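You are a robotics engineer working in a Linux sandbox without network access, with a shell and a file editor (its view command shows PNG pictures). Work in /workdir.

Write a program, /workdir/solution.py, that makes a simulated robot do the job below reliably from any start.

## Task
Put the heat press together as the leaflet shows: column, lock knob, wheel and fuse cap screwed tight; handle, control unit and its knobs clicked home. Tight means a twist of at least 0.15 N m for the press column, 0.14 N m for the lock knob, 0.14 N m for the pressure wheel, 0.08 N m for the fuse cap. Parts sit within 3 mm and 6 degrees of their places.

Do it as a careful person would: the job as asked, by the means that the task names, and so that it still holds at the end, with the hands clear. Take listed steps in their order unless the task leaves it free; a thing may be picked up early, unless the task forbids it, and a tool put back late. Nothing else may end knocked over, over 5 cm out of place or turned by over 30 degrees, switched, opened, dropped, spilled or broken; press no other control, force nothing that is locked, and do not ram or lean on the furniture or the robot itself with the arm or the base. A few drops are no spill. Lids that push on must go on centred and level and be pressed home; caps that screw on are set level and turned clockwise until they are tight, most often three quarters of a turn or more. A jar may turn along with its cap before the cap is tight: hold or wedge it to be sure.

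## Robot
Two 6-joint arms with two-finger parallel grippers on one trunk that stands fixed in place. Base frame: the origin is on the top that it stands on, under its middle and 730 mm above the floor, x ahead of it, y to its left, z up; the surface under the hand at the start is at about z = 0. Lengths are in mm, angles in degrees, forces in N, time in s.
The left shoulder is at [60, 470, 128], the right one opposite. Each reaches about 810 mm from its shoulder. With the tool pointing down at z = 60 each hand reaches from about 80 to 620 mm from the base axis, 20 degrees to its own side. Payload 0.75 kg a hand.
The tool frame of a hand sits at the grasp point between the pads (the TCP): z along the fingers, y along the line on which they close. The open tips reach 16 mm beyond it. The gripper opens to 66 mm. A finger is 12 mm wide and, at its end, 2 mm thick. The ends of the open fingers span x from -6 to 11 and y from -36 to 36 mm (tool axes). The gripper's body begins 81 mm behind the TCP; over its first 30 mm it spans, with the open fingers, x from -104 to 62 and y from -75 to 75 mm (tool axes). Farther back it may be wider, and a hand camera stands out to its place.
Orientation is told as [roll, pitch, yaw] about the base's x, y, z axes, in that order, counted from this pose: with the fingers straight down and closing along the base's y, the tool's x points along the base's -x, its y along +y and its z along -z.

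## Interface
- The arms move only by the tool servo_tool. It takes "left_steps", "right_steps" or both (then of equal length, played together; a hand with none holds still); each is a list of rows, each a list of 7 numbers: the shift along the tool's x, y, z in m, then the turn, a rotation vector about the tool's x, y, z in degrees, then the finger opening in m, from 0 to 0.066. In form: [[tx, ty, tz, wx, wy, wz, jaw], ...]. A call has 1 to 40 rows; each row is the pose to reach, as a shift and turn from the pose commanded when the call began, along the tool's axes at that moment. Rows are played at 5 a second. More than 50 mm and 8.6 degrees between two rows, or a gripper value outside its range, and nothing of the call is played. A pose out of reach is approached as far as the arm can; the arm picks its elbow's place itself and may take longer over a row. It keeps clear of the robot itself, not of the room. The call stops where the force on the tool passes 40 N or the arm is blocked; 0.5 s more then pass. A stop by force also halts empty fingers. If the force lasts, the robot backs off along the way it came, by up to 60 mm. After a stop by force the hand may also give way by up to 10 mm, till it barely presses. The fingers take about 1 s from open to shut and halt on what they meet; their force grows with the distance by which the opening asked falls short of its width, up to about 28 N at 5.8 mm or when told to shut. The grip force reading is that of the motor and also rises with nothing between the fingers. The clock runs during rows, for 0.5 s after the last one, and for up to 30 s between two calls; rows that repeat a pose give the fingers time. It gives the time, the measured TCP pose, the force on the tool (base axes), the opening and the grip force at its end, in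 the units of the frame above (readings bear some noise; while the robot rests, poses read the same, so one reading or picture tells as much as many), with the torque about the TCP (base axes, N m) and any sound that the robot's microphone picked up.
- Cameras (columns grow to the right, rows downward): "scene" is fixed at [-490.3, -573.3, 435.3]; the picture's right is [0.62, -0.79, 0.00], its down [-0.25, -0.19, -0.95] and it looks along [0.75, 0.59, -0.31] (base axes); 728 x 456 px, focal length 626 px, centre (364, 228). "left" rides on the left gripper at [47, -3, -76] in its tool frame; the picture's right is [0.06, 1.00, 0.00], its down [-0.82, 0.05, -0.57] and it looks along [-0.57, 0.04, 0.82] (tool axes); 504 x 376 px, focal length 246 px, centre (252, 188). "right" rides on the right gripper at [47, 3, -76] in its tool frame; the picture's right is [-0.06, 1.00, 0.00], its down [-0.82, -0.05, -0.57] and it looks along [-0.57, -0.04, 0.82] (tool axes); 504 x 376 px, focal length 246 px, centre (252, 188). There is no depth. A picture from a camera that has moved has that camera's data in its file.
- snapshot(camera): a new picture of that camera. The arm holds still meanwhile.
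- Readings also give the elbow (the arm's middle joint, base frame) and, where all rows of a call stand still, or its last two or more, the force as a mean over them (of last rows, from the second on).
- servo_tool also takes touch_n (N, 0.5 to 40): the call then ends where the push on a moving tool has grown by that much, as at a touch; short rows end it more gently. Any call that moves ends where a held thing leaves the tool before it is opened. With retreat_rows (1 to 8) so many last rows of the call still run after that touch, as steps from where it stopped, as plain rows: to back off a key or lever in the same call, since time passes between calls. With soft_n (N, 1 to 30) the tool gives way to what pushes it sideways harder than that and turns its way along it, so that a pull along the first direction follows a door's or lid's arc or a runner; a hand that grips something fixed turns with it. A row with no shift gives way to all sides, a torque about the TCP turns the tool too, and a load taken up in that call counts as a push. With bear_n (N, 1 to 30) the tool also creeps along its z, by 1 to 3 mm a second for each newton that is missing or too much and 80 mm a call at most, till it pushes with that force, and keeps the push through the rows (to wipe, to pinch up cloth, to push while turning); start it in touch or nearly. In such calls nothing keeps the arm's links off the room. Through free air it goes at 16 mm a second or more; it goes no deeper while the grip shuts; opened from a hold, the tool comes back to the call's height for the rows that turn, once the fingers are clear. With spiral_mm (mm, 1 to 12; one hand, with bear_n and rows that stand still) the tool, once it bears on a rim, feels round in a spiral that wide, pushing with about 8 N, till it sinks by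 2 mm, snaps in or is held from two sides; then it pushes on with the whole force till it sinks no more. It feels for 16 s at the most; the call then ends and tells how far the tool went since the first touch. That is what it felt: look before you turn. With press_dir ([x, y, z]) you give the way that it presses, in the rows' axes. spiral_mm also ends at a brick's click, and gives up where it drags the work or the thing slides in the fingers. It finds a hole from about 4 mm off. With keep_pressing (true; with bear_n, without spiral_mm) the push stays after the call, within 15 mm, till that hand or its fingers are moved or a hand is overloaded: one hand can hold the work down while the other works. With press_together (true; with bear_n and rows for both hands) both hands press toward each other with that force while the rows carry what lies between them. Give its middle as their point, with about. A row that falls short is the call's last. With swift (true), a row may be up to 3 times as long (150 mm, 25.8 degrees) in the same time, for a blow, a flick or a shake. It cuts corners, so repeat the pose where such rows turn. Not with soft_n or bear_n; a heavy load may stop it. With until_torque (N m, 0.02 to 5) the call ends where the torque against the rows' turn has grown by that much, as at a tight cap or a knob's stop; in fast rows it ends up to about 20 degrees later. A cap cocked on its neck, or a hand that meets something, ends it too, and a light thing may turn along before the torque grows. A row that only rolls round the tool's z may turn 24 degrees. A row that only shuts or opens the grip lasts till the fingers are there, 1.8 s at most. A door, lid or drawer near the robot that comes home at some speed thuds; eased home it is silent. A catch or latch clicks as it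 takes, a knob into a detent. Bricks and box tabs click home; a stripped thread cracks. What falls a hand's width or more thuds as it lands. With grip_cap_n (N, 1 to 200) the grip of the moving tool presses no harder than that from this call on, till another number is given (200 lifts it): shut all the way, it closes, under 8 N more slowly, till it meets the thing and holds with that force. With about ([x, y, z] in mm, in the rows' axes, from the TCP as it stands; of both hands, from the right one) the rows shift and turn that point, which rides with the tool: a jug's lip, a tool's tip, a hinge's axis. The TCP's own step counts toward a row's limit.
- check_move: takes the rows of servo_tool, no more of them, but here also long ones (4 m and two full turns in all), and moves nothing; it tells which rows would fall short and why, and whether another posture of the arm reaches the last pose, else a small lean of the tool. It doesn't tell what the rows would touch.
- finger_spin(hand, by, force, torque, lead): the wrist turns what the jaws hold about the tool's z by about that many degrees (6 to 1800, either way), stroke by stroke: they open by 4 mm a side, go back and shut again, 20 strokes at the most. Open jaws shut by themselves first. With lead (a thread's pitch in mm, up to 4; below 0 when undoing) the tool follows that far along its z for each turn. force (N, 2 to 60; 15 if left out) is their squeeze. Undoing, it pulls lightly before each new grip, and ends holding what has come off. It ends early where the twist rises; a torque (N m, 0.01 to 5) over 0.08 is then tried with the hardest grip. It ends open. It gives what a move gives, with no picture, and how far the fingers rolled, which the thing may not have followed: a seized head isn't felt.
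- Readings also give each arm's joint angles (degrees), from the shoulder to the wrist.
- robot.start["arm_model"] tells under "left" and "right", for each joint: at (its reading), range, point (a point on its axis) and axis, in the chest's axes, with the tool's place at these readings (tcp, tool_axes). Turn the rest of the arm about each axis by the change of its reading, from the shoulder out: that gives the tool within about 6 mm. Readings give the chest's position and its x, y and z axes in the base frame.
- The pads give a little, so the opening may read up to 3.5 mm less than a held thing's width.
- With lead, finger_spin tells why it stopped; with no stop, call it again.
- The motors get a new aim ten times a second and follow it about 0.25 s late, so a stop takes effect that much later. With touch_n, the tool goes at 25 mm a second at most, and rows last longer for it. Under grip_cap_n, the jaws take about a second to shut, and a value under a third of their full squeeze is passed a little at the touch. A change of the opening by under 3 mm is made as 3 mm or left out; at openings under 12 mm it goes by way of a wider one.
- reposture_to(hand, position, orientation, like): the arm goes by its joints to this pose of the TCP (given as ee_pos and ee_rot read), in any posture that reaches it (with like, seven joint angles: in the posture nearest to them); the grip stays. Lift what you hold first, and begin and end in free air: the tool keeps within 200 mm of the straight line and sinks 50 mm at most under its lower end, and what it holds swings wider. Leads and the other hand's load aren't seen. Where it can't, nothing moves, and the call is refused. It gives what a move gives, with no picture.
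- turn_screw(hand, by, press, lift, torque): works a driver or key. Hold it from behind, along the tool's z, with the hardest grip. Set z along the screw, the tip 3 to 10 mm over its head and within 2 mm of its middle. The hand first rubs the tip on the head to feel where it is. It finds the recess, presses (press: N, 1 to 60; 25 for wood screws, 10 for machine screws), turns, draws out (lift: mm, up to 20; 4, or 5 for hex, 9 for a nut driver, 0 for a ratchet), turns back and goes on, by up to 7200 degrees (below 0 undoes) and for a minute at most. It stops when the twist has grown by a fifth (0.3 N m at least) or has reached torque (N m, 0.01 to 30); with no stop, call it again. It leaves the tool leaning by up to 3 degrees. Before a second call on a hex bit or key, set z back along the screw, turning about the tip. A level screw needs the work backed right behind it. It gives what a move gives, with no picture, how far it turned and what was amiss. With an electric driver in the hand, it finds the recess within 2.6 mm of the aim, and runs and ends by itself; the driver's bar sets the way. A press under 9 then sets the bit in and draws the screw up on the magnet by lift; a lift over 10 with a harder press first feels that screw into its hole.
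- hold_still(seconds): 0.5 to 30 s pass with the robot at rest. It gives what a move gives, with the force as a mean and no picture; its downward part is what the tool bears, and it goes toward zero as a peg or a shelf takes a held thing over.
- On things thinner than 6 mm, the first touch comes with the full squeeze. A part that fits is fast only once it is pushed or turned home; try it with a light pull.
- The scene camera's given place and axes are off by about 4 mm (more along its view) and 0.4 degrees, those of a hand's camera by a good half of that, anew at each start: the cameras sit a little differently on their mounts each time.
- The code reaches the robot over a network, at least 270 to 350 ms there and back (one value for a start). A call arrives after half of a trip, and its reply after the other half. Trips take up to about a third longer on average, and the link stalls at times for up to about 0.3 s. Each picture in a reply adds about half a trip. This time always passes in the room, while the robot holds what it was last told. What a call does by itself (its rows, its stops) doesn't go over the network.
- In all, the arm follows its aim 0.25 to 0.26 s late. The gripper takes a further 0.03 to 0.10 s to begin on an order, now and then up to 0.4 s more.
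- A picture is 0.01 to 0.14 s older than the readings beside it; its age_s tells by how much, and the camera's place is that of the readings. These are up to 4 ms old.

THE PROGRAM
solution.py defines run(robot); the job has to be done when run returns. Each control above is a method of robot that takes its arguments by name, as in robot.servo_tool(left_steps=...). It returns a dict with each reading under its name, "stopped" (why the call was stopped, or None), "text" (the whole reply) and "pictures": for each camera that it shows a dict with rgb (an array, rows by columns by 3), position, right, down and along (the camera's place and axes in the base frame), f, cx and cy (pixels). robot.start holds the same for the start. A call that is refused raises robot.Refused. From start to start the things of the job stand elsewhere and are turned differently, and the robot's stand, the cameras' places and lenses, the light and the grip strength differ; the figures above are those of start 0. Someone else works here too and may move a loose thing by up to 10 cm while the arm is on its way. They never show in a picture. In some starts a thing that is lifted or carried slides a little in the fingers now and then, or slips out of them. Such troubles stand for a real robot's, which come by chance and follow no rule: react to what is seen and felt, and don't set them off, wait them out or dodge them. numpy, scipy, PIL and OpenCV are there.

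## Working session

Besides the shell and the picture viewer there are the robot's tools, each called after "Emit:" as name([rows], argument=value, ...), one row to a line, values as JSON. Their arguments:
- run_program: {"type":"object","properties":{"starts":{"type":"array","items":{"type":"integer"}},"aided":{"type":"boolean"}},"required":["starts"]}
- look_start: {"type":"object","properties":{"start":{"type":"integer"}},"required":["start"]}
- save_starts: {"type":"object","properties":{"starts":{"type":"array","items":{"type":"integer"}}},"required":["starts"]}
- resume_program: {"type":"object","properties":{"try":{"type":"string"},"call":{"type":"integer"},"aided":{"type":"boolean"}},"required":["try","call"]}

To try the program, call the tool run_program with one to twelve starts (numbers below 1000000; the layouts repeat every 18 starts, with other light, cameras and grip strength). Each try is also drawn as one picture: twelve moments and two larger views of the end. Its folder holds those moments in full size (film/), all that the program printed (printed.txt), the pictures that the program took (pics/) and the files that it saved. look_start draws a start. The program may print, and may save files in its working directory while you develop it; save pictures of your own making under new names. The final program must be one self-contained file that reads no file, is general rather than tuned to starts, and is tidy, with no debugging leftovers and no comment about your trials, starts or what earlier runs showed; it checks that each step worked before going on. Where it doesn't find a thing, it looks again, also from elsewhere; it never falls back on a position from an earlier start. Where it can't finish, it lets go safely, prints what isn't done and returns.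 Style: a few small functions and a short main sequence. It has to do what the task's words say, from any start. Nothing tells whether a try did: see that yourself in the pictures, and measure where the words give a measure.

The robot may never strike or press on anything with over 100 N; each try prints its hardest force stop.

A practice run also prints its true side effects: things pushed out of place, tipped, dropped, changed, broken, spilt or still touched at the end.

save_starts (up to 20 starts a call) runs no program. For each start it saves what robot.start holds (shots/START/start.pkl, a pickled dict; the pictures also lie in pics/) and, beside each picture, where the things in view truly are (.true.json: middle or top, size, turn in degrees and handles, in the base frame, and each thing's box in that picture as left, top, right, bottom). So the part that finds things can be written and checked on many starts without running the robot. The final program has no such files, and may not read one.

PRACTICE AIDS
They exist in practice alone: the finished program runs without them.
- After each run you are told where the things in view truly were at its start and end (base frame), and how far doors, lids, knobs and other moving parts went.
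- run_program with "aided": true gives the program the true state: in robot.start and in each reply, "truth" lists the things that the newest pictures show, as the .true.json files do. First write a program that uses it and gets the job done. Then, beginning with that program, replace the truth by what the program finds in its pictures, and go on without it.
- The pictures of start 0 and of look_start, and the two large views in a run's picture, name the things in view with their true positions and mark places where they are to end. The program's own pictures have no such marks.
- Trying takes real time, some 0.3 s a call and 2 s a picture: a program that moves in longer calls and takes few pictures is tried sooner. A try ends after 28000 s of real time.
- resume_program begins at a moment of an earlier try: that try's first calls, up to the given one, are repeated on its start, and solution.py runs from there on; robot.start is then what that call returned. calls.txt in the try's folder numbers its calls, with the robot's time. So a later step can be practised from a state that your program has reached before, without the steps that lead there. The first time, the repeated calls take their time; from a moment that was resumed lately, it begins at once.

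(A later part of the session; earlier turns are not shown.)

View /workdir/view/sc0.png

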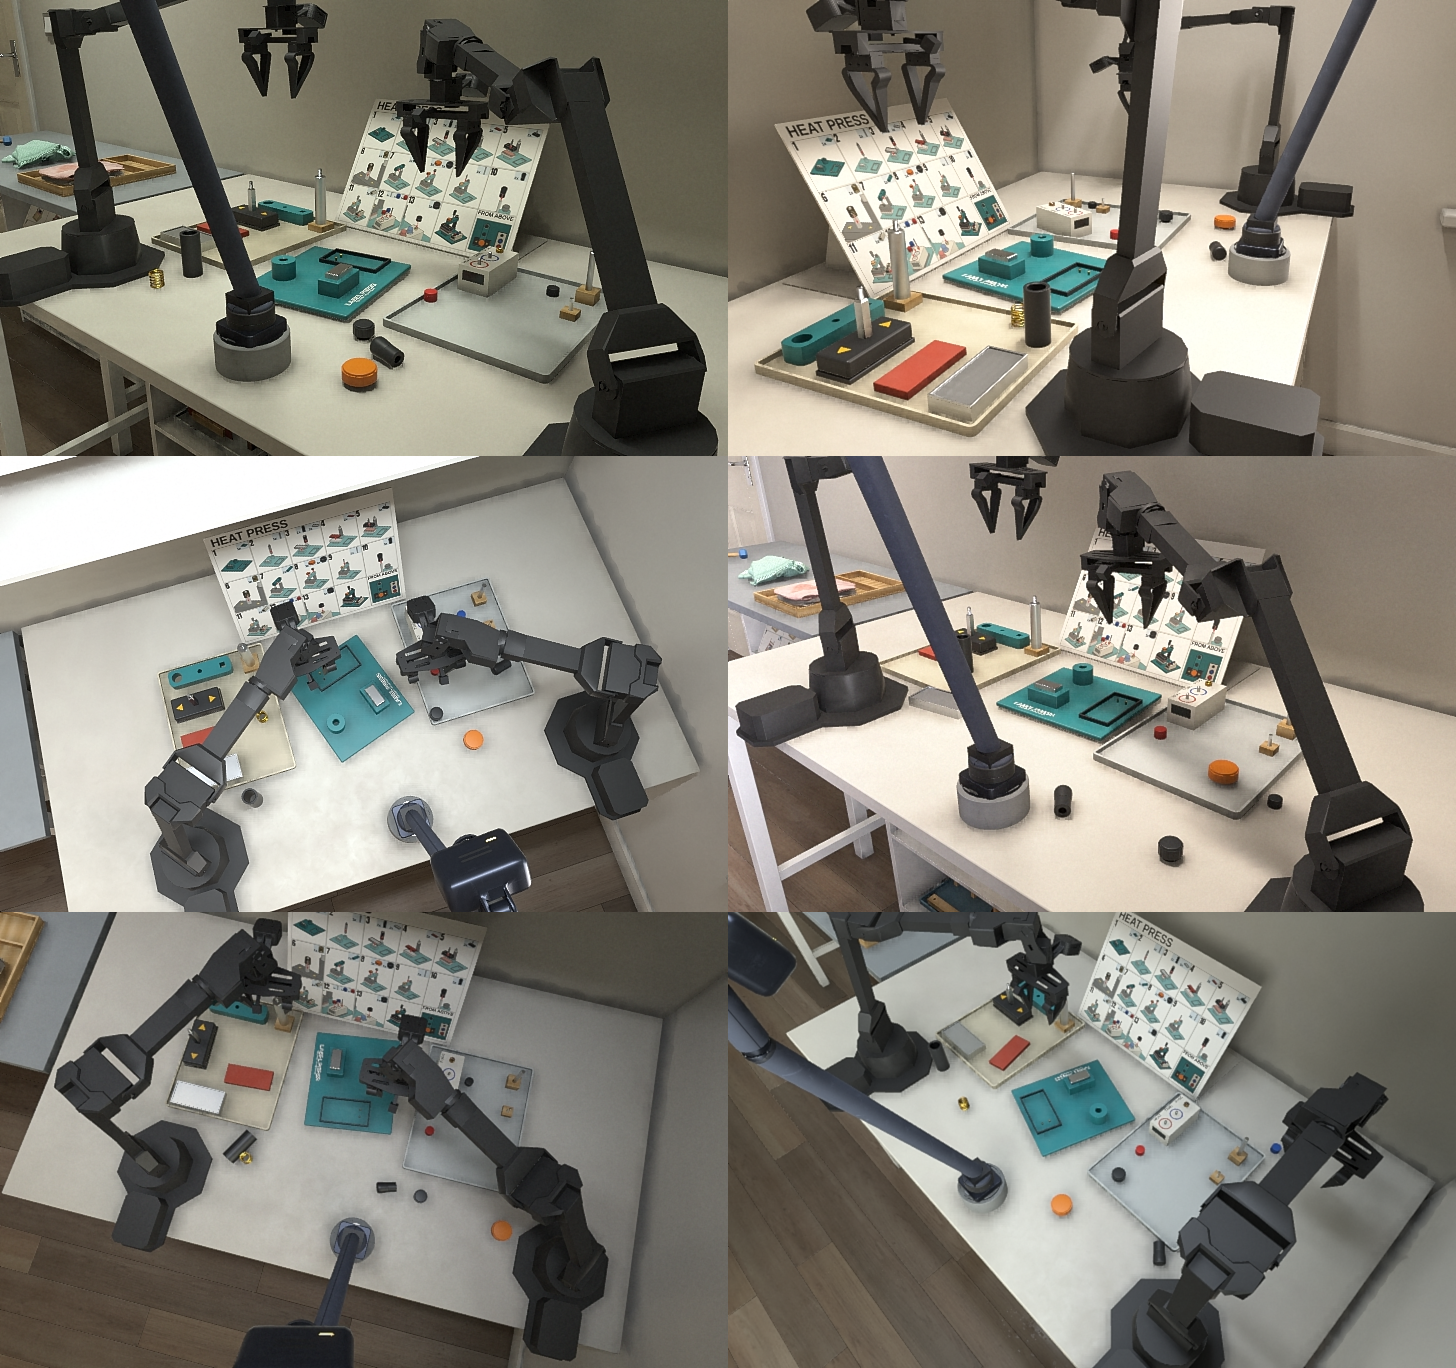

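View /workdir/view/sc1.png

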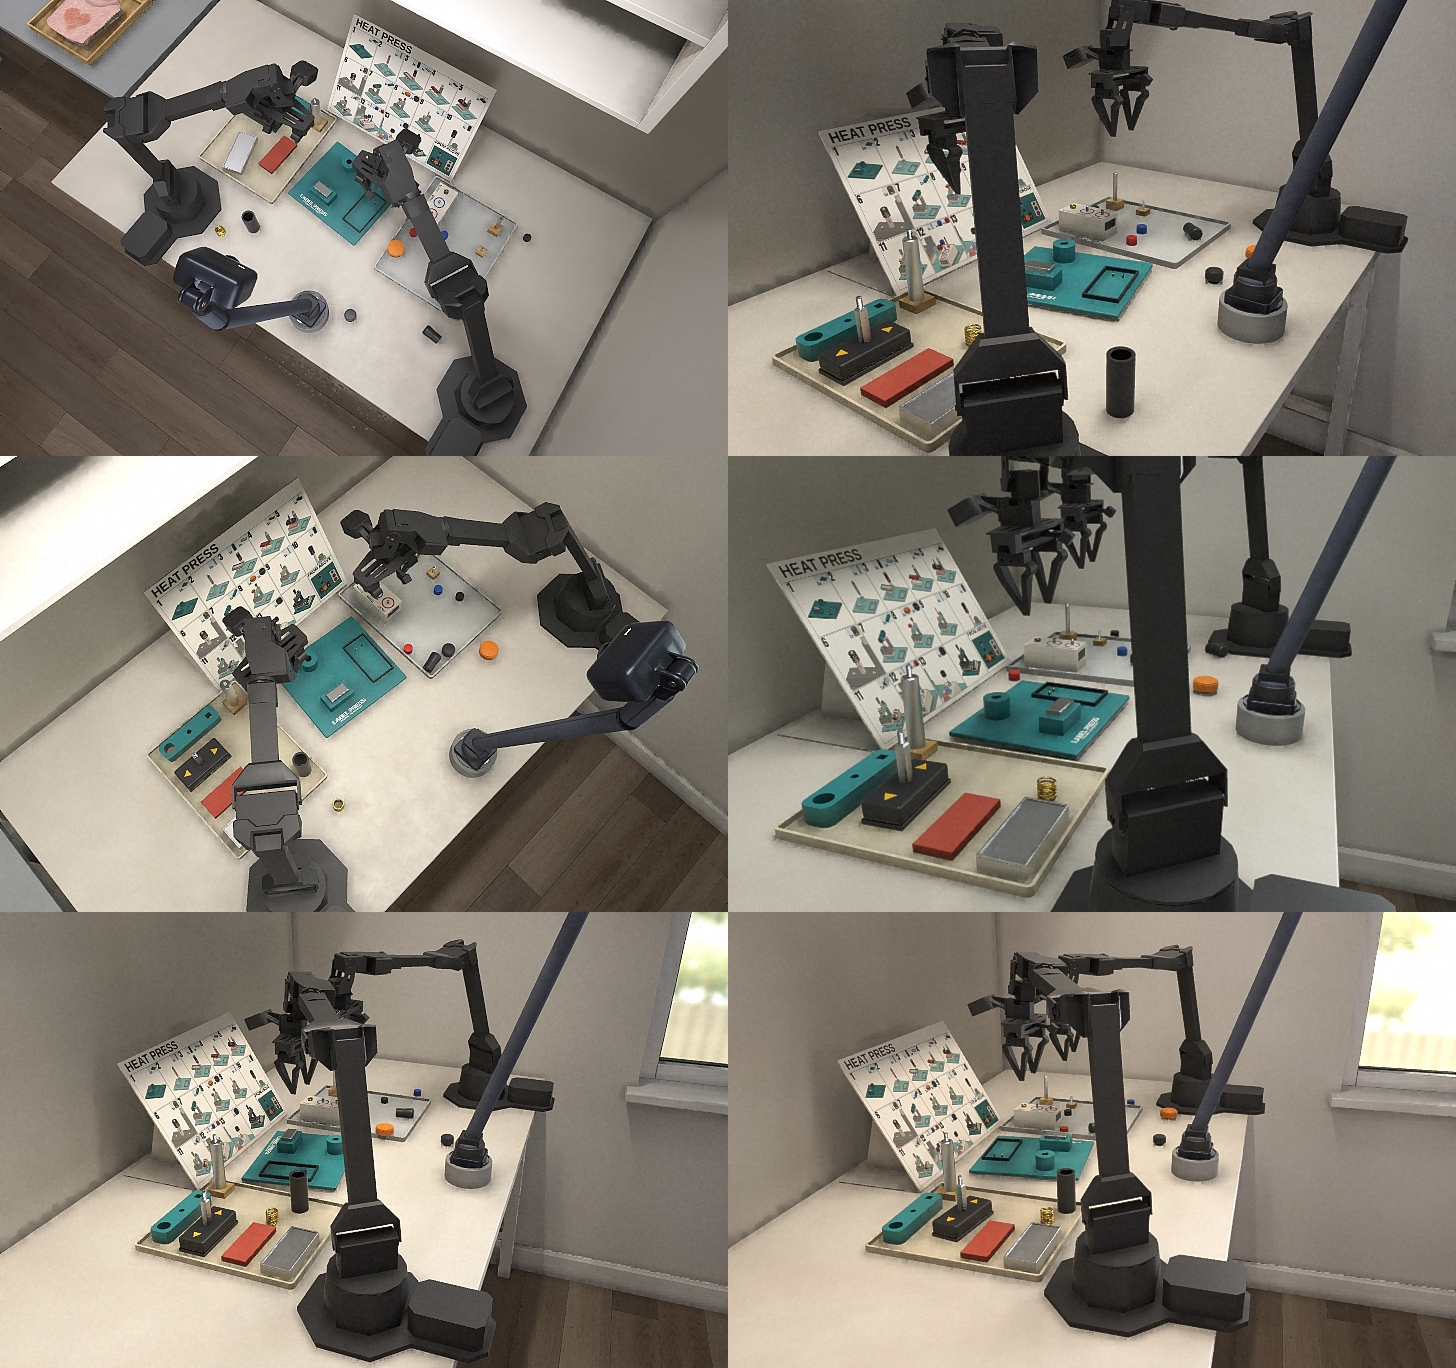

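View /workdir/view/sc2.png

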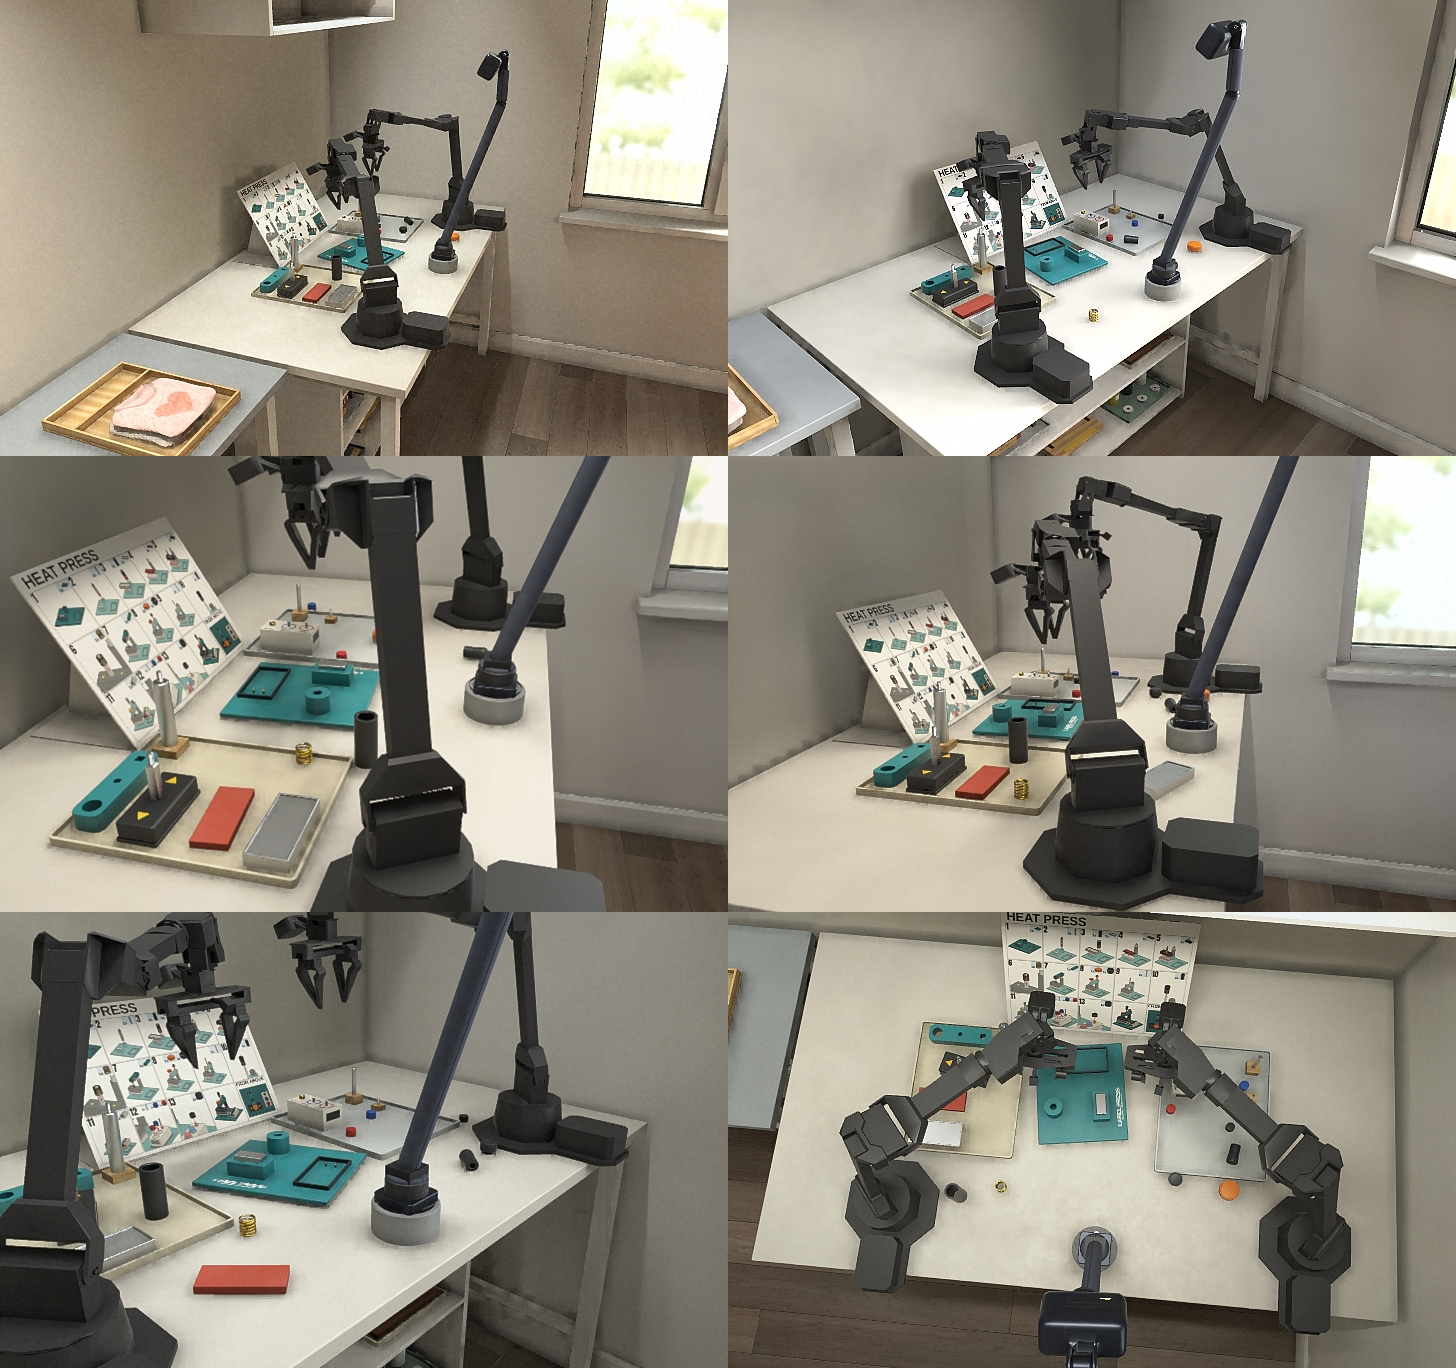

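```bash
cd /workdir; mkdir -p dev
cat > solution.py <<'EOF'
import numpy as np, time
from scipy.spatial.transform import Rotation as Rot
R0=np.diag([-1.,1,-1])
def rpy(r): return Rot.from_euler('xyz',r,degrees=True).as_matrix()@R0
class Arm:
    def __init__(s,robot,side):
        s.r=robot; s.side=side; s.read(robot.start); s.cp=s.p.copy(); s.cR=s.R.copy(); s.jaw=66
    def read(s,d):
        s.d=d; s.p=np.array(d[s.side+'_ee_pos']); s.R=rpy(d[s.side+'_ee_rot'])
    def go(s,p,R,jaw=None,step=40,**kw):
        if jaw is not None: s.jaw=jaw
        p=np.array(p,float)
        t=s.cR.T@(p-s.cp); w=Rot.from_matrix(s.cR.T@R).as_rotvec(degrees=True)
        n=int(max(np.linalg.norm(t)/step,np.linalg.norm(w)/8))+1
        rows=[[*(t*k/n/1000),*(w*k/n),s.jaw/1000] for k in range(1,n+1)]
        t0=time.time()
        d=s.r.servo_tool(**{s.side+'_steps':[[float(v) for v in r] for r in rows]},**kw)
        s.read(d); s.cp=p; s.cR=R
        print('go',p,'->',s.p,'rot err',np.round(Rot.from_matrix(s.R@R.T).as_rotvec(degrees=True),1),d['stopped'],list(d['pictures']),'%.2f'%(time.time()-t0),d[s.side+'_joint angles'],d[s.side+'_wrist_force'])
        return d
def run(robot):
    print(dir(robot))
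    L=Arm(robot,'left'); R=Arm(robot,'right')
    print(R.go([300,-400,250],rpy([0,0,0]))['text'])
    for z,x in ((265,470),(185,425),(125,390)):
        for y in (240,170,95,20,-50):
            if z<200 and y>200: y=200
            L.go([x+45,y,z],rpy([0,-25,0]))
            t0=time.time(); d=robot.snapshot(camera='left'); print('snap',time.time()-t0)
    print(d['text']); print(d.keys()); print(d.get('truth'))
    L.go([300,200,300],rpy([0,0,0]))
EOF
```

```text
(no output)
```

Emit:
run_program(starts=[0], aided=true)

```text
start 0: the program ran to its end; ended at 34 s after 32 calls; force stops 0; side effects: lp column on the floor; picture: runs/003_start0/film.png
truly, at the start (base frame, mm): heat press base middle [263.0, 98.0, 25.0], turned 10.0 degrees; lower platen middle [231.0, 440.0, 15.0], turned -90.0 degrees; silicone pad middle [314.0, 439.0, 11.0], turned -90.0 degrees; heater head middle [399.0, 438.0, 54.0], turned -90.0 degrees; coil spring middle [69.0, 317.0, 13.0], turned 160.0 degrees; spacer tube middle [139.0, 312.0, 40.0], turned -3.0 degrees; press arm middle [474.0, 413.0, 18.0], turned 0.0 degrees; fuse middle [385.0, -285.0, 21.0], turned -90.0 degrees; press column middle [463.0, 294.0, 73.0], turned -90.0 degrees; lock knob middle [146.0, -72.0, 12.0], turned 87.0 degrees; pressure wheel middle [50.0, -141.0, 12.0], turned -143.0 degrees; handle rod middle [460.0, -285.0, 48.0], turned -90.0 degrees; handle grip middle [115.0, -136.0, 13.0], turned 176.0 degrees; control unit middle [425.0, -125.0, 34.0], turned -90.0 degrees; heat knob middle [305.0, -85.0, 13.0], turned 140.0 degrees; time knob middle [383.0, -355.0, 8.0], turned -79.0 degrees
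truly, at the end (base frame, mm): heat press base middle [263.0, 98.0, 25.0], turned 10.0 degrees; lower platen middle [325.0, 412.0, 15.0], turned -25.0 degrees; silicone pad middle [459.0, 488.0, 11.0], turned -42.0 degrees; heater head middle [393.0, 539.0, 64.0], turned -48.0 degrees; coil spring middle [69.0, 317.0, 13.0], turned 160.0 degrees; spacer tube middle [125.0, 318.0, 40.0], turned 11.0 degrees; press arm middle [520.0, 575.0, 24.0], turned 67.0 degrees; fuse middle [385.0, -285.0, 21.0], turned -90.0 degrees; lock knob middle [146.0, -72.0, 12.0], turned 87.0 degrees; pressure wheel middle [50.0, -141.0, 12.0], turned -143.0 degrees; handle rod middle [460.0, -285.0, 48.0], turned -90.0 degrees; handle grip middle [115.0, -136.0, 13.0], turned 176.0 degrees; control unit middle [425.0, -125.0, 34.0], turned -90.0 degrees; heat knob middle [305.0, -85.0, 13.0], turned 140.0 degrees; time knob middle [383.0, -355.0, 8.0], turned -79.0 degrees; fuse cap middle [448.0, -232.0, 12.0], turned -73.0 degrees
.74 [51.1, 22.6, 0.0, 82.3, -22.0, 60.5, 59.6] [-7.2, 9.3, -1.8]
snap 0.499267578125
taken
dict_keys(['stopped', 'text', 'taken', 'truth', 'pictures'])
[{'name': 'heat press base', 'centre': [263.0, 98.0, 25.0], 'size': [240.0, 210.0, 49.0], 'yaw': 10.0, 'tilt': 0, 'foot_top_z': [0.0, 49.0]}, {'name': 'lower platen', 'centre': [325.0, 412.0, 15.0], 'size': [120.0, 56.0, 19.0], 'yaw': -25.0, 'tilt': 0, 'foot_top_z': [5.0, 24.0]}, {'name': 'silicone pad', 'centre': [459.0, 488.0, 11.0], 'size': [113.0, 49.0, 12.0], 'yaw': -42.0, 'tilt': 0, 'foot_top_z': [5.0, 17.0]}, {'name': 'heater head', 'centre': [393.0, 539.0, 64.0], 'size': [116.0, 54.0, 97.0], 'yaw': -48.0, 'tilt': 3, 'foot_top_z': [13.0, 116.0]}, {'name': 'coil spring', 'centre': [69.0, 317.0, 13.0],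 'size': [24.0, 24.0, 26.0], 'yaw': 160.0, 'tilt': 0, 'foot_top_z': [0.0, 26.0]}, {'name': 'spacer tube', 'centre': [125.0, 318.0, 40.0], 'size': [35.0, 35.0, 79.0], 'yaw': 11.0, 'tilt': 0, 'foot_top_z': [0.0, 79.0]}, {'name': 'press arm', 'centre': [520.0, 575.0, 24.0], 'size': [40.0, 150.0, 26.0], 'yaw': 67.0, 'tilt': 9, 'foot_top_z': [-1.0, 48.0]}, {'name': 'fuse', 'centre': [385.0, -285.0, 21.0], 'size': [6.0, 6.0, 32.0], 'yaw': -90.0, 'tilt': 0, 'foot_top_z': [5.0, 37.0]}, {'name': 'press column', 'centre': [-732.0, 58.0, -718.0], 'size': [24.0, 24.0, 132.0], 'yaw': -61.0, 'tilt': 90, 'foot_top_z': [-735.0, -701.0]}, {'name': 'lock knob', 'centre': [146.0, -72.0, 12.0], 'size': [32.0, 32.0, 23.0], 'yaw': 87.0, 'tilt': 0, 'foot_top_z': [0.0, 23.0]}, {'name': 'pressure wheel', 'centre': [50.0, -141.0, 12.0], 'size': [46.0, 46.0, 23.0], 'yaw': -143.0, 'tilt': 0, 'foot_top_z': [0.0, 23.0]}, {'name': 'handle rod', 'centre': [460.0, -285.0, 48.0], 'size': [10.0, 10.0, 85.0], 'yaw': -90.0, 'tilt': 0, 'foot_top_z': [5.0, 90.0]}, {'name': 'handle grip', 'centre': [115.0, -136.0, 13.0], 'size': [27.0, 27.0, 46.0], 'yaw': 176.0, 'tilt': 86, 'foot_top_z': [-7.0, 32.0]}, {'name': 'control unit', 'centre': [425.0, -125.0, 34.0], 'size': [56.0, 110.0, 57.0], 'yaw': -90.0, 'tilt': 0, 'foot_top_z': [5.0, 62.0]}, {'name': 'heat knob', 'centre': [305.0, -85.0, 13.0], 'size': [22.0, 22.0, 16.0], 'yaw': 140.0, 'tilt': 0, 'foot_top_z': [5.0, 21.0]}, {'name': 'time knob', 'centre': [383.0, -355.0, 8.0], 'size': [22.0, 22.0, 16.0], 'yaw': -79.0, 'tilt': 0, 'foot_top_z': [0.0, 16.0]}]
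go [300. 200. 300.] -> [302.3 357.7 287.5] rot err [ 0.1  0.7 -0.1] None [] 1.38 [24.7, -16.0, 0.0, 95.6, 0.3, 101.1, 24.6] [1.0, -1.2, -4.2]
```

```bash
cd /workdir; cut -c1-260 runs/003_start0/printed.txt | head -60; ls runs/003_start0 runs/003_start0/pics | head -30; head -5 runs/003_start0/calls.txt
```

```text
['Refused', '__class__', '__copy__', '__deepcopy__', '__delattr__', '__dict__', '__dir__', '__doc__', '__eq__', '__firstlineno__', '__format__', '__ge__', '__getattr__', '__getattribute__', '__getstate__', '__gt__', '__hash__', '__init__', '__init_subclass__',
go [ 300. -400.  250.] -> [ 304.8 -397.2  249. ] rot err [0.6 0.3 0.1] None [] 1.37 [16.1, -19.4, 0.0, 106.0, 0.6, 93.6, 16.0] [9.1, 2.9, 3.8]
time_s: 2.5
left_ee_pos: [279.1, 218.8, 322.8]
left_ee_rot: [0.4, 0.3, 0.0]
left_wrist_force: [1.0, -0.6, 0.6]
left_torque: [0.12, 0.02, 0.0]
left_width: 66.0
left_grip_force: 0.1
left_joint angles: [48.9, -1.9, 0.0, 73.8, 0.0, 108.6, 48.9]
left_elbow: [93.0, 432.0, 430.1]
right_ee_pos: [304.8, -397.2, 249.0]
right_ee_rot: [0.6, 0.3, 0.1]
right_wrist_force: [9.1, 2.9, 3.8]
right_torque: [0.05, -0.27, -0.07]
right_width: 66.0
right_grip_force: 0.1
right_joint angles: [16.1, -19.4, 0.0, 106.0, 0.6, 93.6, 16.0]
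right_elbow: [18.1, -482.0, 431.0]
right joints allow a turn about the tool's z of: [160.0, -190.0]
chest position: [-0.0, -0.0, 127.9]
chest axes: [[1.0, 0.0, 0.0], [0.0, 1.0, 0.0], [0.0, 0.0, 1.0]]
go [515. 240. 265.] -> [511.8 239.4 264.8] rot err [-0.1  0.9  0.1] None [] 1.21 [31.9, 16.0, 0.0, 65.0, -12.7, 78.5, 32.2] [-10.9, 6.8, -5.8]
snap 0.48339056968688965
go [515. 170. 265.] -> [514.2 172.7 263.8] rot err [-0.1  0.4 -0.1] None [] 0.88 [38.6, 25.9, 0.0, 49.9, -14.9, 84.7, 37.3] [-12.3, 9.7, -7.6]
snap 0.418912410736084
go [515.  95. 265.] -> [516.2 113.7 270.9] rot err [-0.9 -0.5  0.2] None [] 0.91 [43.7, 45.2, 0.0, 13.9, -17.1, 101.0, 37.8] [0.3, 2.3, 0.8]
snap 0.46148180961608887
go [515.  20. 265.] -> [514.9 112.4 266.1] rot err [-0.3  0.1 -0. ] None [] 0.70 [43.9, 45.4, 0.0, 14.4, -17.1, 101.1, 37.8] [-0.1, 0.4, 3.3]
snap 0.46189379692077637
go [515. -50. 265.] -> [514.1 110.1 265.3] rot err [-0.5 -0.   0.2] None [] 0.77 [44.1, 45.9, 0.0, 13.6, -17.2, 101.3, 38.1] [-4.6, 4.9, -0.3]
snap 0.4322230815887451
go [470. 200. 185.] -> [474.  353.5 170.5] rot err [0.1 1.5 0.1] None [] 1.53 [19.3, 0.7, 0.0, 103.5, -9.5, 53.9, 23.4] [10.7, -4.2, 0.5]
snap 0.5008559226989746
go [470. 170. 185.] -> [469.5 328.7 179.3] rot err [-0.5  0.3  0.1] None [] 0.70 [23.2, 0.6, 0.0, 102.3, -11.2, 54.7, 28.0] [-7.9, 4.7, -2.9]
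snap 0.5441491603851318
go [470.  95. 185.] -> [467.8 255.5 184. ] rot err [-0.6 -0.   0. ] None [] 0.79 [33.3, 6.3, 0.0, 94.2, -15.1, 58.9, 38.9] [-9.0, 6.2, -2.9]
snap 0.45439839363098145
go [470.  20. 185.] -> [468.3 179.3 181.2] rot err [-0.5 -0.  -0. ] None [] 0.75 [41.8, 15.4, 0.0, 82.1, -17.8, 64.2, 47.0] [-8.7, 7.8, -4.3]
snap 0.47400975227355957
go [470. -50. 185.] -> [467.7 109.2 183.7] rot err [-0.4 -0.  -0.2] None [] 0.77 [48.0, 25.7, 0.0, 65.7, -19.0, 72.0, 51.2] [-9.3, 10.8, -4.3]
snap 0.5604608058929443
go [435. 200. 125.] -> [435.4 354.6 115.3] rot err [ 0.   1.1 -0.1] None [] 1.82 [21.3, -2.4, 0.0, 118.6, -12.6, 42.1, 29.0] [8.8, -4.6, -1.1]
snap 0.6579082012176514
go [435. 170. 125.] -> [432.5 329.4 125.1] rot err [-0.7 -0.1  0.2] None [] 1.05 [25.7, -2.5, 0.0, 117.0, -14.7, 43.4, 34.7] [-7.3, 4.7, -1.9]
snap 0.5213022232055664
go [435.  95. 125.] -> [431.7 258.  125.8] rot err [-0.6 -0.1  0.1] None [] 0.92 [36.2, 3.8, 0.0, 109.0, -19.1, 47.8, 46.9] [-6.3, 6.8, -2.5]
snap 0.5808582305908203
go [435.  20. 125.] -> [433.9 182.3 126.2] rot err [-0.5 -0.1 -0. ] None [] 0.79 [44.6, 12.7, 0.0, 96.8, -21.2, 53.7, 54.8] [-7.2, 7.0, -1.9]
snap 0.45358848571777344
go [435. -50. 125.] -> [433.3 110.9 124. ] rot err [-0.3 -0.  -0. ] None [] 0.74 [51.1, 22.6, 0.0, 82.3, -22.0, 60.5, 59.6] [-7.2, 9.3, -1.8]
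snap 0.499267578125
taken
dict_keys(['stopped', 'text', 'taken', 'truth', 'pictures'])
[{'name': 'heat press base', 'centre': [263.0, 98.0, 25.0], 'size': [240.0, 210.0, 49.0], 'yaw': 10.0, 'tilt': 0, 'foot_top_z': [0.0, 49.0]}, {'name': 'lower platen', 'centre': [325.0, 412.0, 15.0], 'size': [120.0, 56.0, 19.0], 'yaw': -25.0, 'tilt': 0, 'foot_t
go [300. 200. 300.] -> [302.3 357.7 287.5] rot err [ 0.1  0.7 -0.1] None [] 1.38 [24.7, -16.0, 0.0, 95.6, 0.3, 101.1, 24.6] [1.0, -1.2, -4.2]
runs/003_start0:
calls.txt
film
film.png
pics
printed.txt
solution.py

runs/003_start0/pics:
000_left.json
000_left.png
000_right.json
000_right.png
000_scene.json
000_scene.png
003_left.json
003_left.png
006_left.json
006_left.png
008_left.json
008_left.png
010_left.json
010_left.png
013_left.json
013_left.png
015_left.json
015_left.png
018_left.json
018_left.png
020_left.json
1 2.5 s servo_tool
2 4.7 s servo_tool
3 5.1 s snapshot
4 6.5 s servo_tool
5 6.8 s snapshot
```

View /workdir/runs/003_start0/film.png

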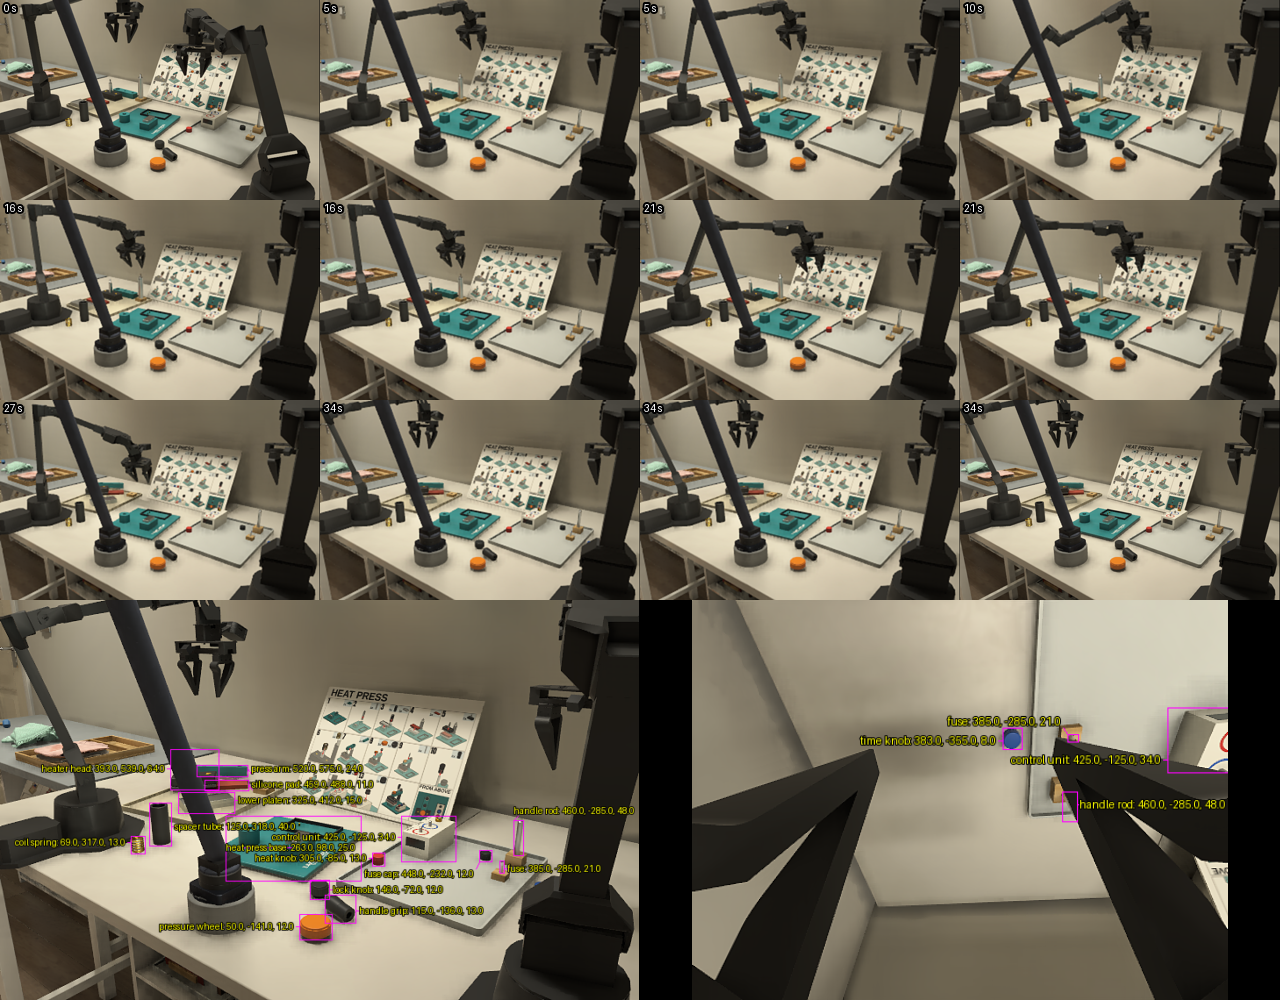

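```bash
cd /workdir; cat > dev/mont.py <<'EOF'
import sys,glob,numpy as np
from PIL import Image,ImageDraw
def mont(files,out,cols=3,rot=False,scale=1,crop=None):
    ims=[]
    for f in files:
        im=Image.open(f).convert('RGB')
        if crop: im=im.crop(crop)
        if rot: im=im.rotate(180)
        if scale!=1: im=im.resize((int(im.width*scale),int(im.height*scale)),Image.LANCZOS)
        d=ImageDraw.Draw(im); lab='/'.join([f.split('/')[1][-12:],f.split('/')[-1][:-4]]) if f.count('/')>1 else f
        d.rectangle((0,0,6*len(lab)+4,12),fill=(0,0,0)); d.text((2,0),lab,fill=(255,255,0)); ims.append(im)
    w=max(i.width for i in ims);h=max(i.height for i in ims)
    M=Image.new('RGB',(w*min(cols,len(ims)),h*((len(ims)+cols-1)//cols)))
    for k,i in enumerate(ims): M.paste(i,(w*(k%cols),h*(k//cols)))
    M.save(out)
if __name__=='__main__':
    import argparse
    a=argparse.ArgumentParser();a.add_argument('files',nargs='+');a.add_argument('-o',default='view/m.png');a.add_argument('-c',type=int,default=3);a.add_argument('-r',action='store_true');a.add_argument('-s',type=float,default=1);a.add_argument('--crop',default=None)
    a=a.parse_args(); mont(a.files,a.o,a.c,a.r,a.s,tuple(map(int,a.crop.split(','))) if a.crop else None)
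EOF
ls runs/003_start0/pics/*left.png; python3 dev/mont.py -r -c 3 $(ls runs/003_start0/pics/*left.png | sed -n '2,4p;10,11p;16p')
```

```text
runs/003_start0/pics/000_left.png
runs/003_start0/pics/003_left.png
runs/003_start0/pics/006_left.png
runs/003_start0/pics/008_left.png
runs/003_start0/pics/010_left.png
runs/003_start0/pics/013_left.png
runs/003_start0/pics/015_left.png
runs/003_start0/pics/018_left.png
runs/003_start0/pics/020_left.png
runs/003_start0/pics/022_left.png
runs/003_start0/pics/025_left.png
runs/003_start0/pics/027_left.png
runs/003_start0/pics/029_left.png
runs/003_start0/pics/032_left.png
runs/003_start0/pics/034_left.png
runs/003_start0/pics/036_left.png
```

View /workdir/view/m.png

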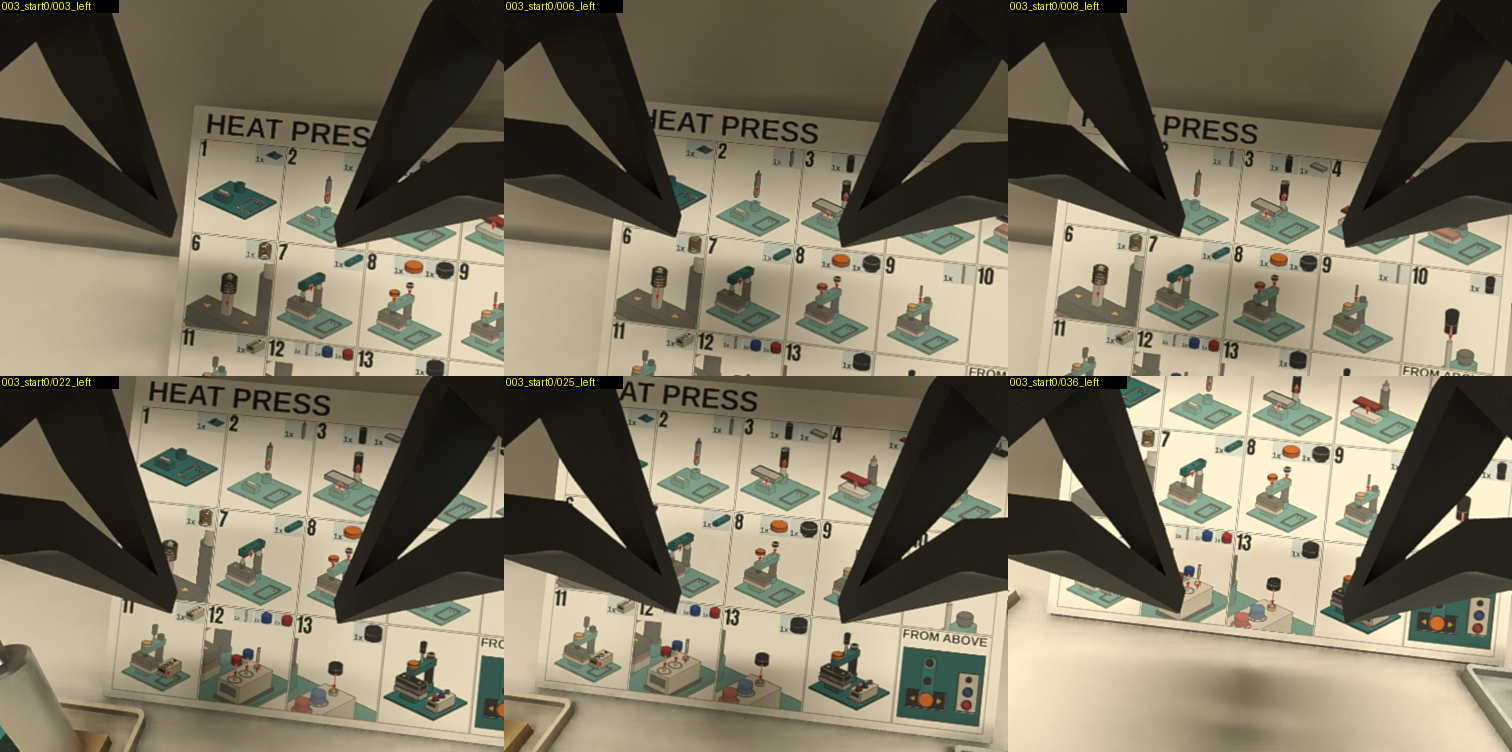

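```bash
cd /workdir
cat > dev/kin.py <<'EOF'
import numpy as np, time, pickle
from scipy.spatial.transform import Rotation as Rot
R0=np.diag([-1.,1,-1])
def rpy(r): return Rot.from_euler('xyz',r,degrees=True).as_matrix()@R0
def rv(w): return Rot.from_rotvec(w,degrees=True).as_matrix()
def lg(R): return Rot.from_matrix(R).as_rotvec(degrees=True)
def Rx(a): return rv([a,0,0])
def Ry(a): return rv([0,a,0])
def Rz(a): return rv([0,0,a])
SG={'left':-1,'right':1}
UP,OFF,FORE,HAND=305.85,11.23,300.,199.8
def shoulder(side): return np.array([60.,-470.*SG[side],128.])
def fk(side,q):
    s=SG[side]
    A=Rz(s*q[0]); e=shoulder(side)+A@Ry(q[1]+OFF)@[0,0,UP]
    B=A@Ry(q[1]+q[2]); w=e+B@[0,0,FORE]
    R=B@Rz(s*q[3])@Ry(q[4])@Rz(s*q[5])
    return w+R[:,2]*HAND,R
def ik(side,p,R):
    s=SG[side]; w=np.asarray(p)-R[:,2]*HAND-shoulder(side)
    d=np.linalg.norm(w)
    if d>603: return None
    az=np.degrees(np.arctan2(w[1],w[0])); lean=np.degrees(np.arctan2(np.hypot(*w[:2]),w[2]))
    a=np.degrees(np.arccos((UP**2+d*d-FORE**2)/(2*UP*d))); b=np.degrees(np.arccos((FORE**2+d*d-UP**2)/(2*FORE*d)))
    M=(Rz(az)@Ry(lean+b)).T@R
    e=Rot.from_matrix(M).as_euler('ZYZ',degrees=True)
    q=np.array([s*az,lean-a-OFF,a+b+OFF,s*e[0],e[1],s*e[2]])
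    if np.any(q<[-175,-104,2,-175,-105,-175]) or np.any(q>[175,70,178,175,126,175]): return None
    return q
def tool(yaw,tilt=0,roll=0): return Rz(yaw)@Ry(-tilt)@Rx(roll)@R0
class Arm:
    def __init__(s,robot,side,log):
        s.r=robot; s.side=side; s.read(robot.start); s.cp=s.p.copy(); s.cR=s.R.copy(); s.jaw=66; s.log=log
    def read(s,d):
        s.d=d; s.p=np.array(d[s.side+'_ee_pos']); s.R=rpy(d[s.side+'_ee_rot']); s.q=np.delete(d[s.side+'_joint angles'],2)
    def play(s,poses,**kw):
        for i in range(0,len(poses),40):
            ch=poses[i:i+40]
            rows=[[float(v) for v in (*(s.cR.T@(p-s.cp)/1000),*lg(s.cR.T@R),s.jaw/1000)] for p,R in ch]
            d=s.r.servo_tool(**{s.side+'_steps':rows},**kw)
            s.read(d); s.cp,s.cR=ch[-1]
            s.log.append(dict(kind='move',side=s.side,cp=s.cp,cR=s.cR,cq=ik(s.side,s.cp,s.cR),d={k:v for k,v in d.items() if k!='pictures'}))
            if d['stopped']: print('STOP',d['stopped']); break
        return d
    def line(s,p,R=None,jaw=None,step=40,hold=0,**kw):
        if jaw is not None: s.jaw=jaw
        R=s.cR if R is None else R
        p=np.array(p,float); t=p-s.cp; w=lg(s.cR.T@R)
        n=int(max(np.linalg.norm(t)/step,np.linalg.norm(w)/8))+1
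        return s.play([(s.cp+t*k/n,s.cR@rv(w*k/n)) for k in list(range(1,n+1))+[n]*hold],**kw)
    def jgo(s,p,R):
        q0=ik(s.side,s.cp,s.cR); q1=ik(s.side,p,R)
        if q1 is None: print('unreachable',s.side,p); return None
        n=1
        while True:
            P=[fk(s.side,q0+(q1-q0)*k/n) for k in range(n+1)]
            if all(np.linalg.norm(a[0]-b[0])<48 and np.linalg.norm(lg(a[1].T@b[1]))<8.4 for a,b in zip(P,P[1:])): break
            n+=1
        return s.play(P[1:])
    def snap(s,tag=''):
        d=s.r.snapshot(camera=s.side)
        s.log.append(dict(kind='pic',tag=tag,side=s.side,p=s.p,R=s.R,q=s.q,pic=d['pictures'][s.side],truth=d.get('truth'),w=s.d[s.side+'_width']))
    def az(s,p):
        v=np.asarray(p)-shoulder(s.side); return np.degrees(np.arctan2(v[1],v[0]))
    def view(s,target,dist,yaw,tilt,tag='',off=22):
        """camera sees target at dist, `off` degrees from the tool's z toward the fingertips"""
        R=tool(yaw,tilt); ray=np.array([-np.sin(np.radians(off)),0,np.cos(np.radians(off))])
        p=np.array(target,float)-R@(np.array([47,0,-76])+ray*dist)
        if s.jgo(p,R): s.snap(tag)
EOF
cat > dev/e1.py <<'EOF'
def run(robot):
    log=[]; L=Arm(robot,'left',log); R=Arm(robot,'right',log)
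    T={t['name']:t for t in robot.start['truth']}
    R.jgo([300,-400,250],tool(0))
    y0=45
    def cell(r,c): return np.array([519+ (2.5-r)*0.30*153, y0+ (2-c)*82, (2.5-r)*.30*265])
    for A,cells in ((L,[(0,0),(0,1),(0,2),(1,2),(1,1),(1,0.3),(2,0.5),(2,1),(2,2)]),(R,[(0,3),(0,4),(1,4),(1,3),(2,3),(2,4)])):
        for r,c in cells:
            t=cell(r,c); A.view(t,125 if r<2 else 140,A.az(t)*.5,35 if r<2 else 25,'leaf',off=33)
        A.line(A.cp+[-80,0,120]); A.jgo([300,-400*SG[A.side],260],tool(0))
    b=np.array(T['heat press base']['centre'])
    for A in (L,R):
        a=A.az(b)
        for yaw,tilt,dist in [(0,0,290),(0,20,290),(0,40,290),(40,10,290),(-40,10,290),(-80,0,250),(80,0,250),(0,0,200),(0,25,200),(0,45,220)]:
            A.view(b,dist,a+yaw,tilt,'base',off=17)
        A.jgo([300,-400*SG[A.side],260],tool(0))
    pickle.dump(log,open('log.pkl','wb'))
EOF
cat dev/kin.py dev/e1.py > solution.py; python3 -c "
import sys;sys.path.insert(0,'dev')
from kin import *
for s in range(4):
  d=pickle.load(open(f'shots/{s}/start.pkl','rb'))
  for side in ('left','right'):
    m=d['arm_model'][side];q=np.delete(m['at'],2);p,R=fk(side,q)
    print(np.round(p-d[side+'_ee_pos'],2),np.round(lg(R@rpy(d[side+'_ee_rot']).T),2),np.round(ik(side,p,R)-q,3))
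    c=d['pictures'][side]; print('   cam',np.round(R.T@(c['position']-p),2),np.round(R.T@c['right'],4),np.round(R.T@c['along'],4))
"
```

```text
[-0.03 -0.09 -0.08] [ 0.01  0.06 -0.02] [-0.  0.  0. -0. -0. -0.]
   cam [ 46.35  -3.18 -76.41] [0.0595 0.9982 0.002 ] [-0.5748  0.0327  0.8176]
[ 0.1  -0.13 -0.18] [-0.03  0.07 -0.03] [ 0.  0.  0.  0. -0.  0.]
   cam [ 46.72   3.63 -76.54] [-0.0616  0.9981  0.0022] [-0.575  -0.0371  0.8174]
[-0.05  0.03 -0.12] [ 0.    0.04 -0.05] [ 0. -0.  0.  0.  0.  0.]
   cam [ 47.18  -2.   -76.49] [6.040e-02 9.981e-01 6.000e-04] [-0.5758  0.0343  0.8169]
[-0.1   0.04  0.02] [0.03 0.06 0.01] [-0. -0.  0. -0. -0. -0.]
   cam [ 47.91   2.97 -76.4 ] [-6.090e-02  9.982e-01  8.000e-04] [-0.5757 -0.0357  0.8169]
[ 0.05 -0.01 -0.31] [-0.03  0.08 -0.09] [-0.  0.  0.  0. -0.  0.]
   cam [ 47.78  -3.18 -76.25] [ 6.140e-02  9.981e-01 -7.000e-04] [-0.5762  0.036   0.8166]
[ 0.1  -0.05  0.05] [-0.04 -0.01  0.07] [ 0.  0.  0.  0. -0.  0.]
   cam [ 47.09   2.12 -76.55] [-0.0598  0.9983 -0.0012] [-0.5763 -0.0336  0.8165]
[-0.12 -0.1  -0.01] [-0.03  0.   -0.  ] [-0.  0. -0.  0.  0. -0.]
   cam [ 47.08  -2.08 -76.38] [6.070e-02 9.981e-01 1.000e-04] [-0.5752  0.0349  0.8173]
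[-0.12  0.   -0.2 ] [ 0.   -0.01  0.04] [ 0.  0. -0.  0. -0. -0.]
   cam [ 47.87   3.04 -76.56] [-6.070e-02  9.982e-01  1.000e-04] [-0.5752 -0.0351  0.8174]
```

Emit:
run_program(starts=[2], aided=true)

```text
start 2: the program ran to its end; ended at 93 s after 67 calls; force stops 0; side effects: none; picture: runs/004_start2/film.png
truly, at the start (base frame, mm): heat press base middle [315.0, 45.0, 25.0], turned 18.0 degrees; lower platen middle [232.0, 392.0, 15.0], turned -90.0 degrees; silicone pad middle [315.0, 392.0, 11.0], turned -90.0 degrees; heater head middle [400.0, 392.0, 54.0], turned -90.0 degrees; coil spring middle [327.0, 255.0, 18.0], turned 46.0 degrees; spacer tube middle [147.0, 320.0, 40.0], turned -4.0 degrees; press arm middle [475.0, 367.0, 18.0], turned 0.0 degrees; press column middle [465.0, 248.0, 73.0], turned -90.0 degrees; lock knob middle [212.0, -136.0, 17.0], turned -63.0 degrees; pressure wheel middle [129.0, -199.0, 12.0], turned -149.0 degrees; handle rod middle [460.0, -335.0, 48.0], turned -90.0 degrees; handle grip middle [276.0, -322.0, 18.0], turned -78.0 degrees; control unit middle [425.0, -175.0, 34.0], turned -90.0 degrees; heat knob middle [315.0, -170.0, 13.0], turned -90.0 degrees; time knob middle [431.0, -278.0, 13.0], turned -159.0 degrees; control tray middle [350.0, -250.0, 13.0], turned -90.0 degrees
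truly, at the end (base frame, mm): heat press base middle [315.0, 45.0, 25.0], turned 18.0 degrees; lower platen middle [233.0, 391.0, 15.0], turned -88.0 degrees; silicone pad middle [316.0, 393.0, 11.0], turned -88.0 degrees; heater head middle [400.0, 393.0, 54.0], turned -89.0 degrees; coil spring middle [339.0, 253.0, 18.0], turned 49.0 degrees; spacer tube middle [147.0, 320.0, 40.0], turned -4.0 degrees; press arm middle [475.0, 371.0, 18.0], turned 1.0 degrees; fuse middle [385.0, -335.0, 21.0], turned -90.0 degrees; press column middle [571.0, 304.0, 12.0], turned -49.0 degrees; lock knob middle [212.0, -136.0, 17.0], turned -63.0 degrees; pressure wheel middle [129.0, -199.0, 12.0], turned -149.0 degrees; handle rod middle [460.0, -335.0, 48.0], turned -90.0 degrees; handle grip middle [276.0, -322.0, 18.0], turned -78.0 degrees; control unit middle [425.0, -175.0, 34.0], turned -90.0 degrees; heat knob middle [315.0, -170.0, 13.0], turned -90.0 degrees; time knob middle [431.0, -278.0, 13.0], turned -159.0 degrees
unreachable left [601.64711299  55.59490815 210.27836132]
unreachable right [601.69481104 -47.73835619 210.27836132]
unreachable right [298.23242295  11.13606988 226.32837923]
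unreachable right [289.96126073  52.34182079 188.07618899]
unreachable right [336.01766793  29.53719199 188.07618899]
```

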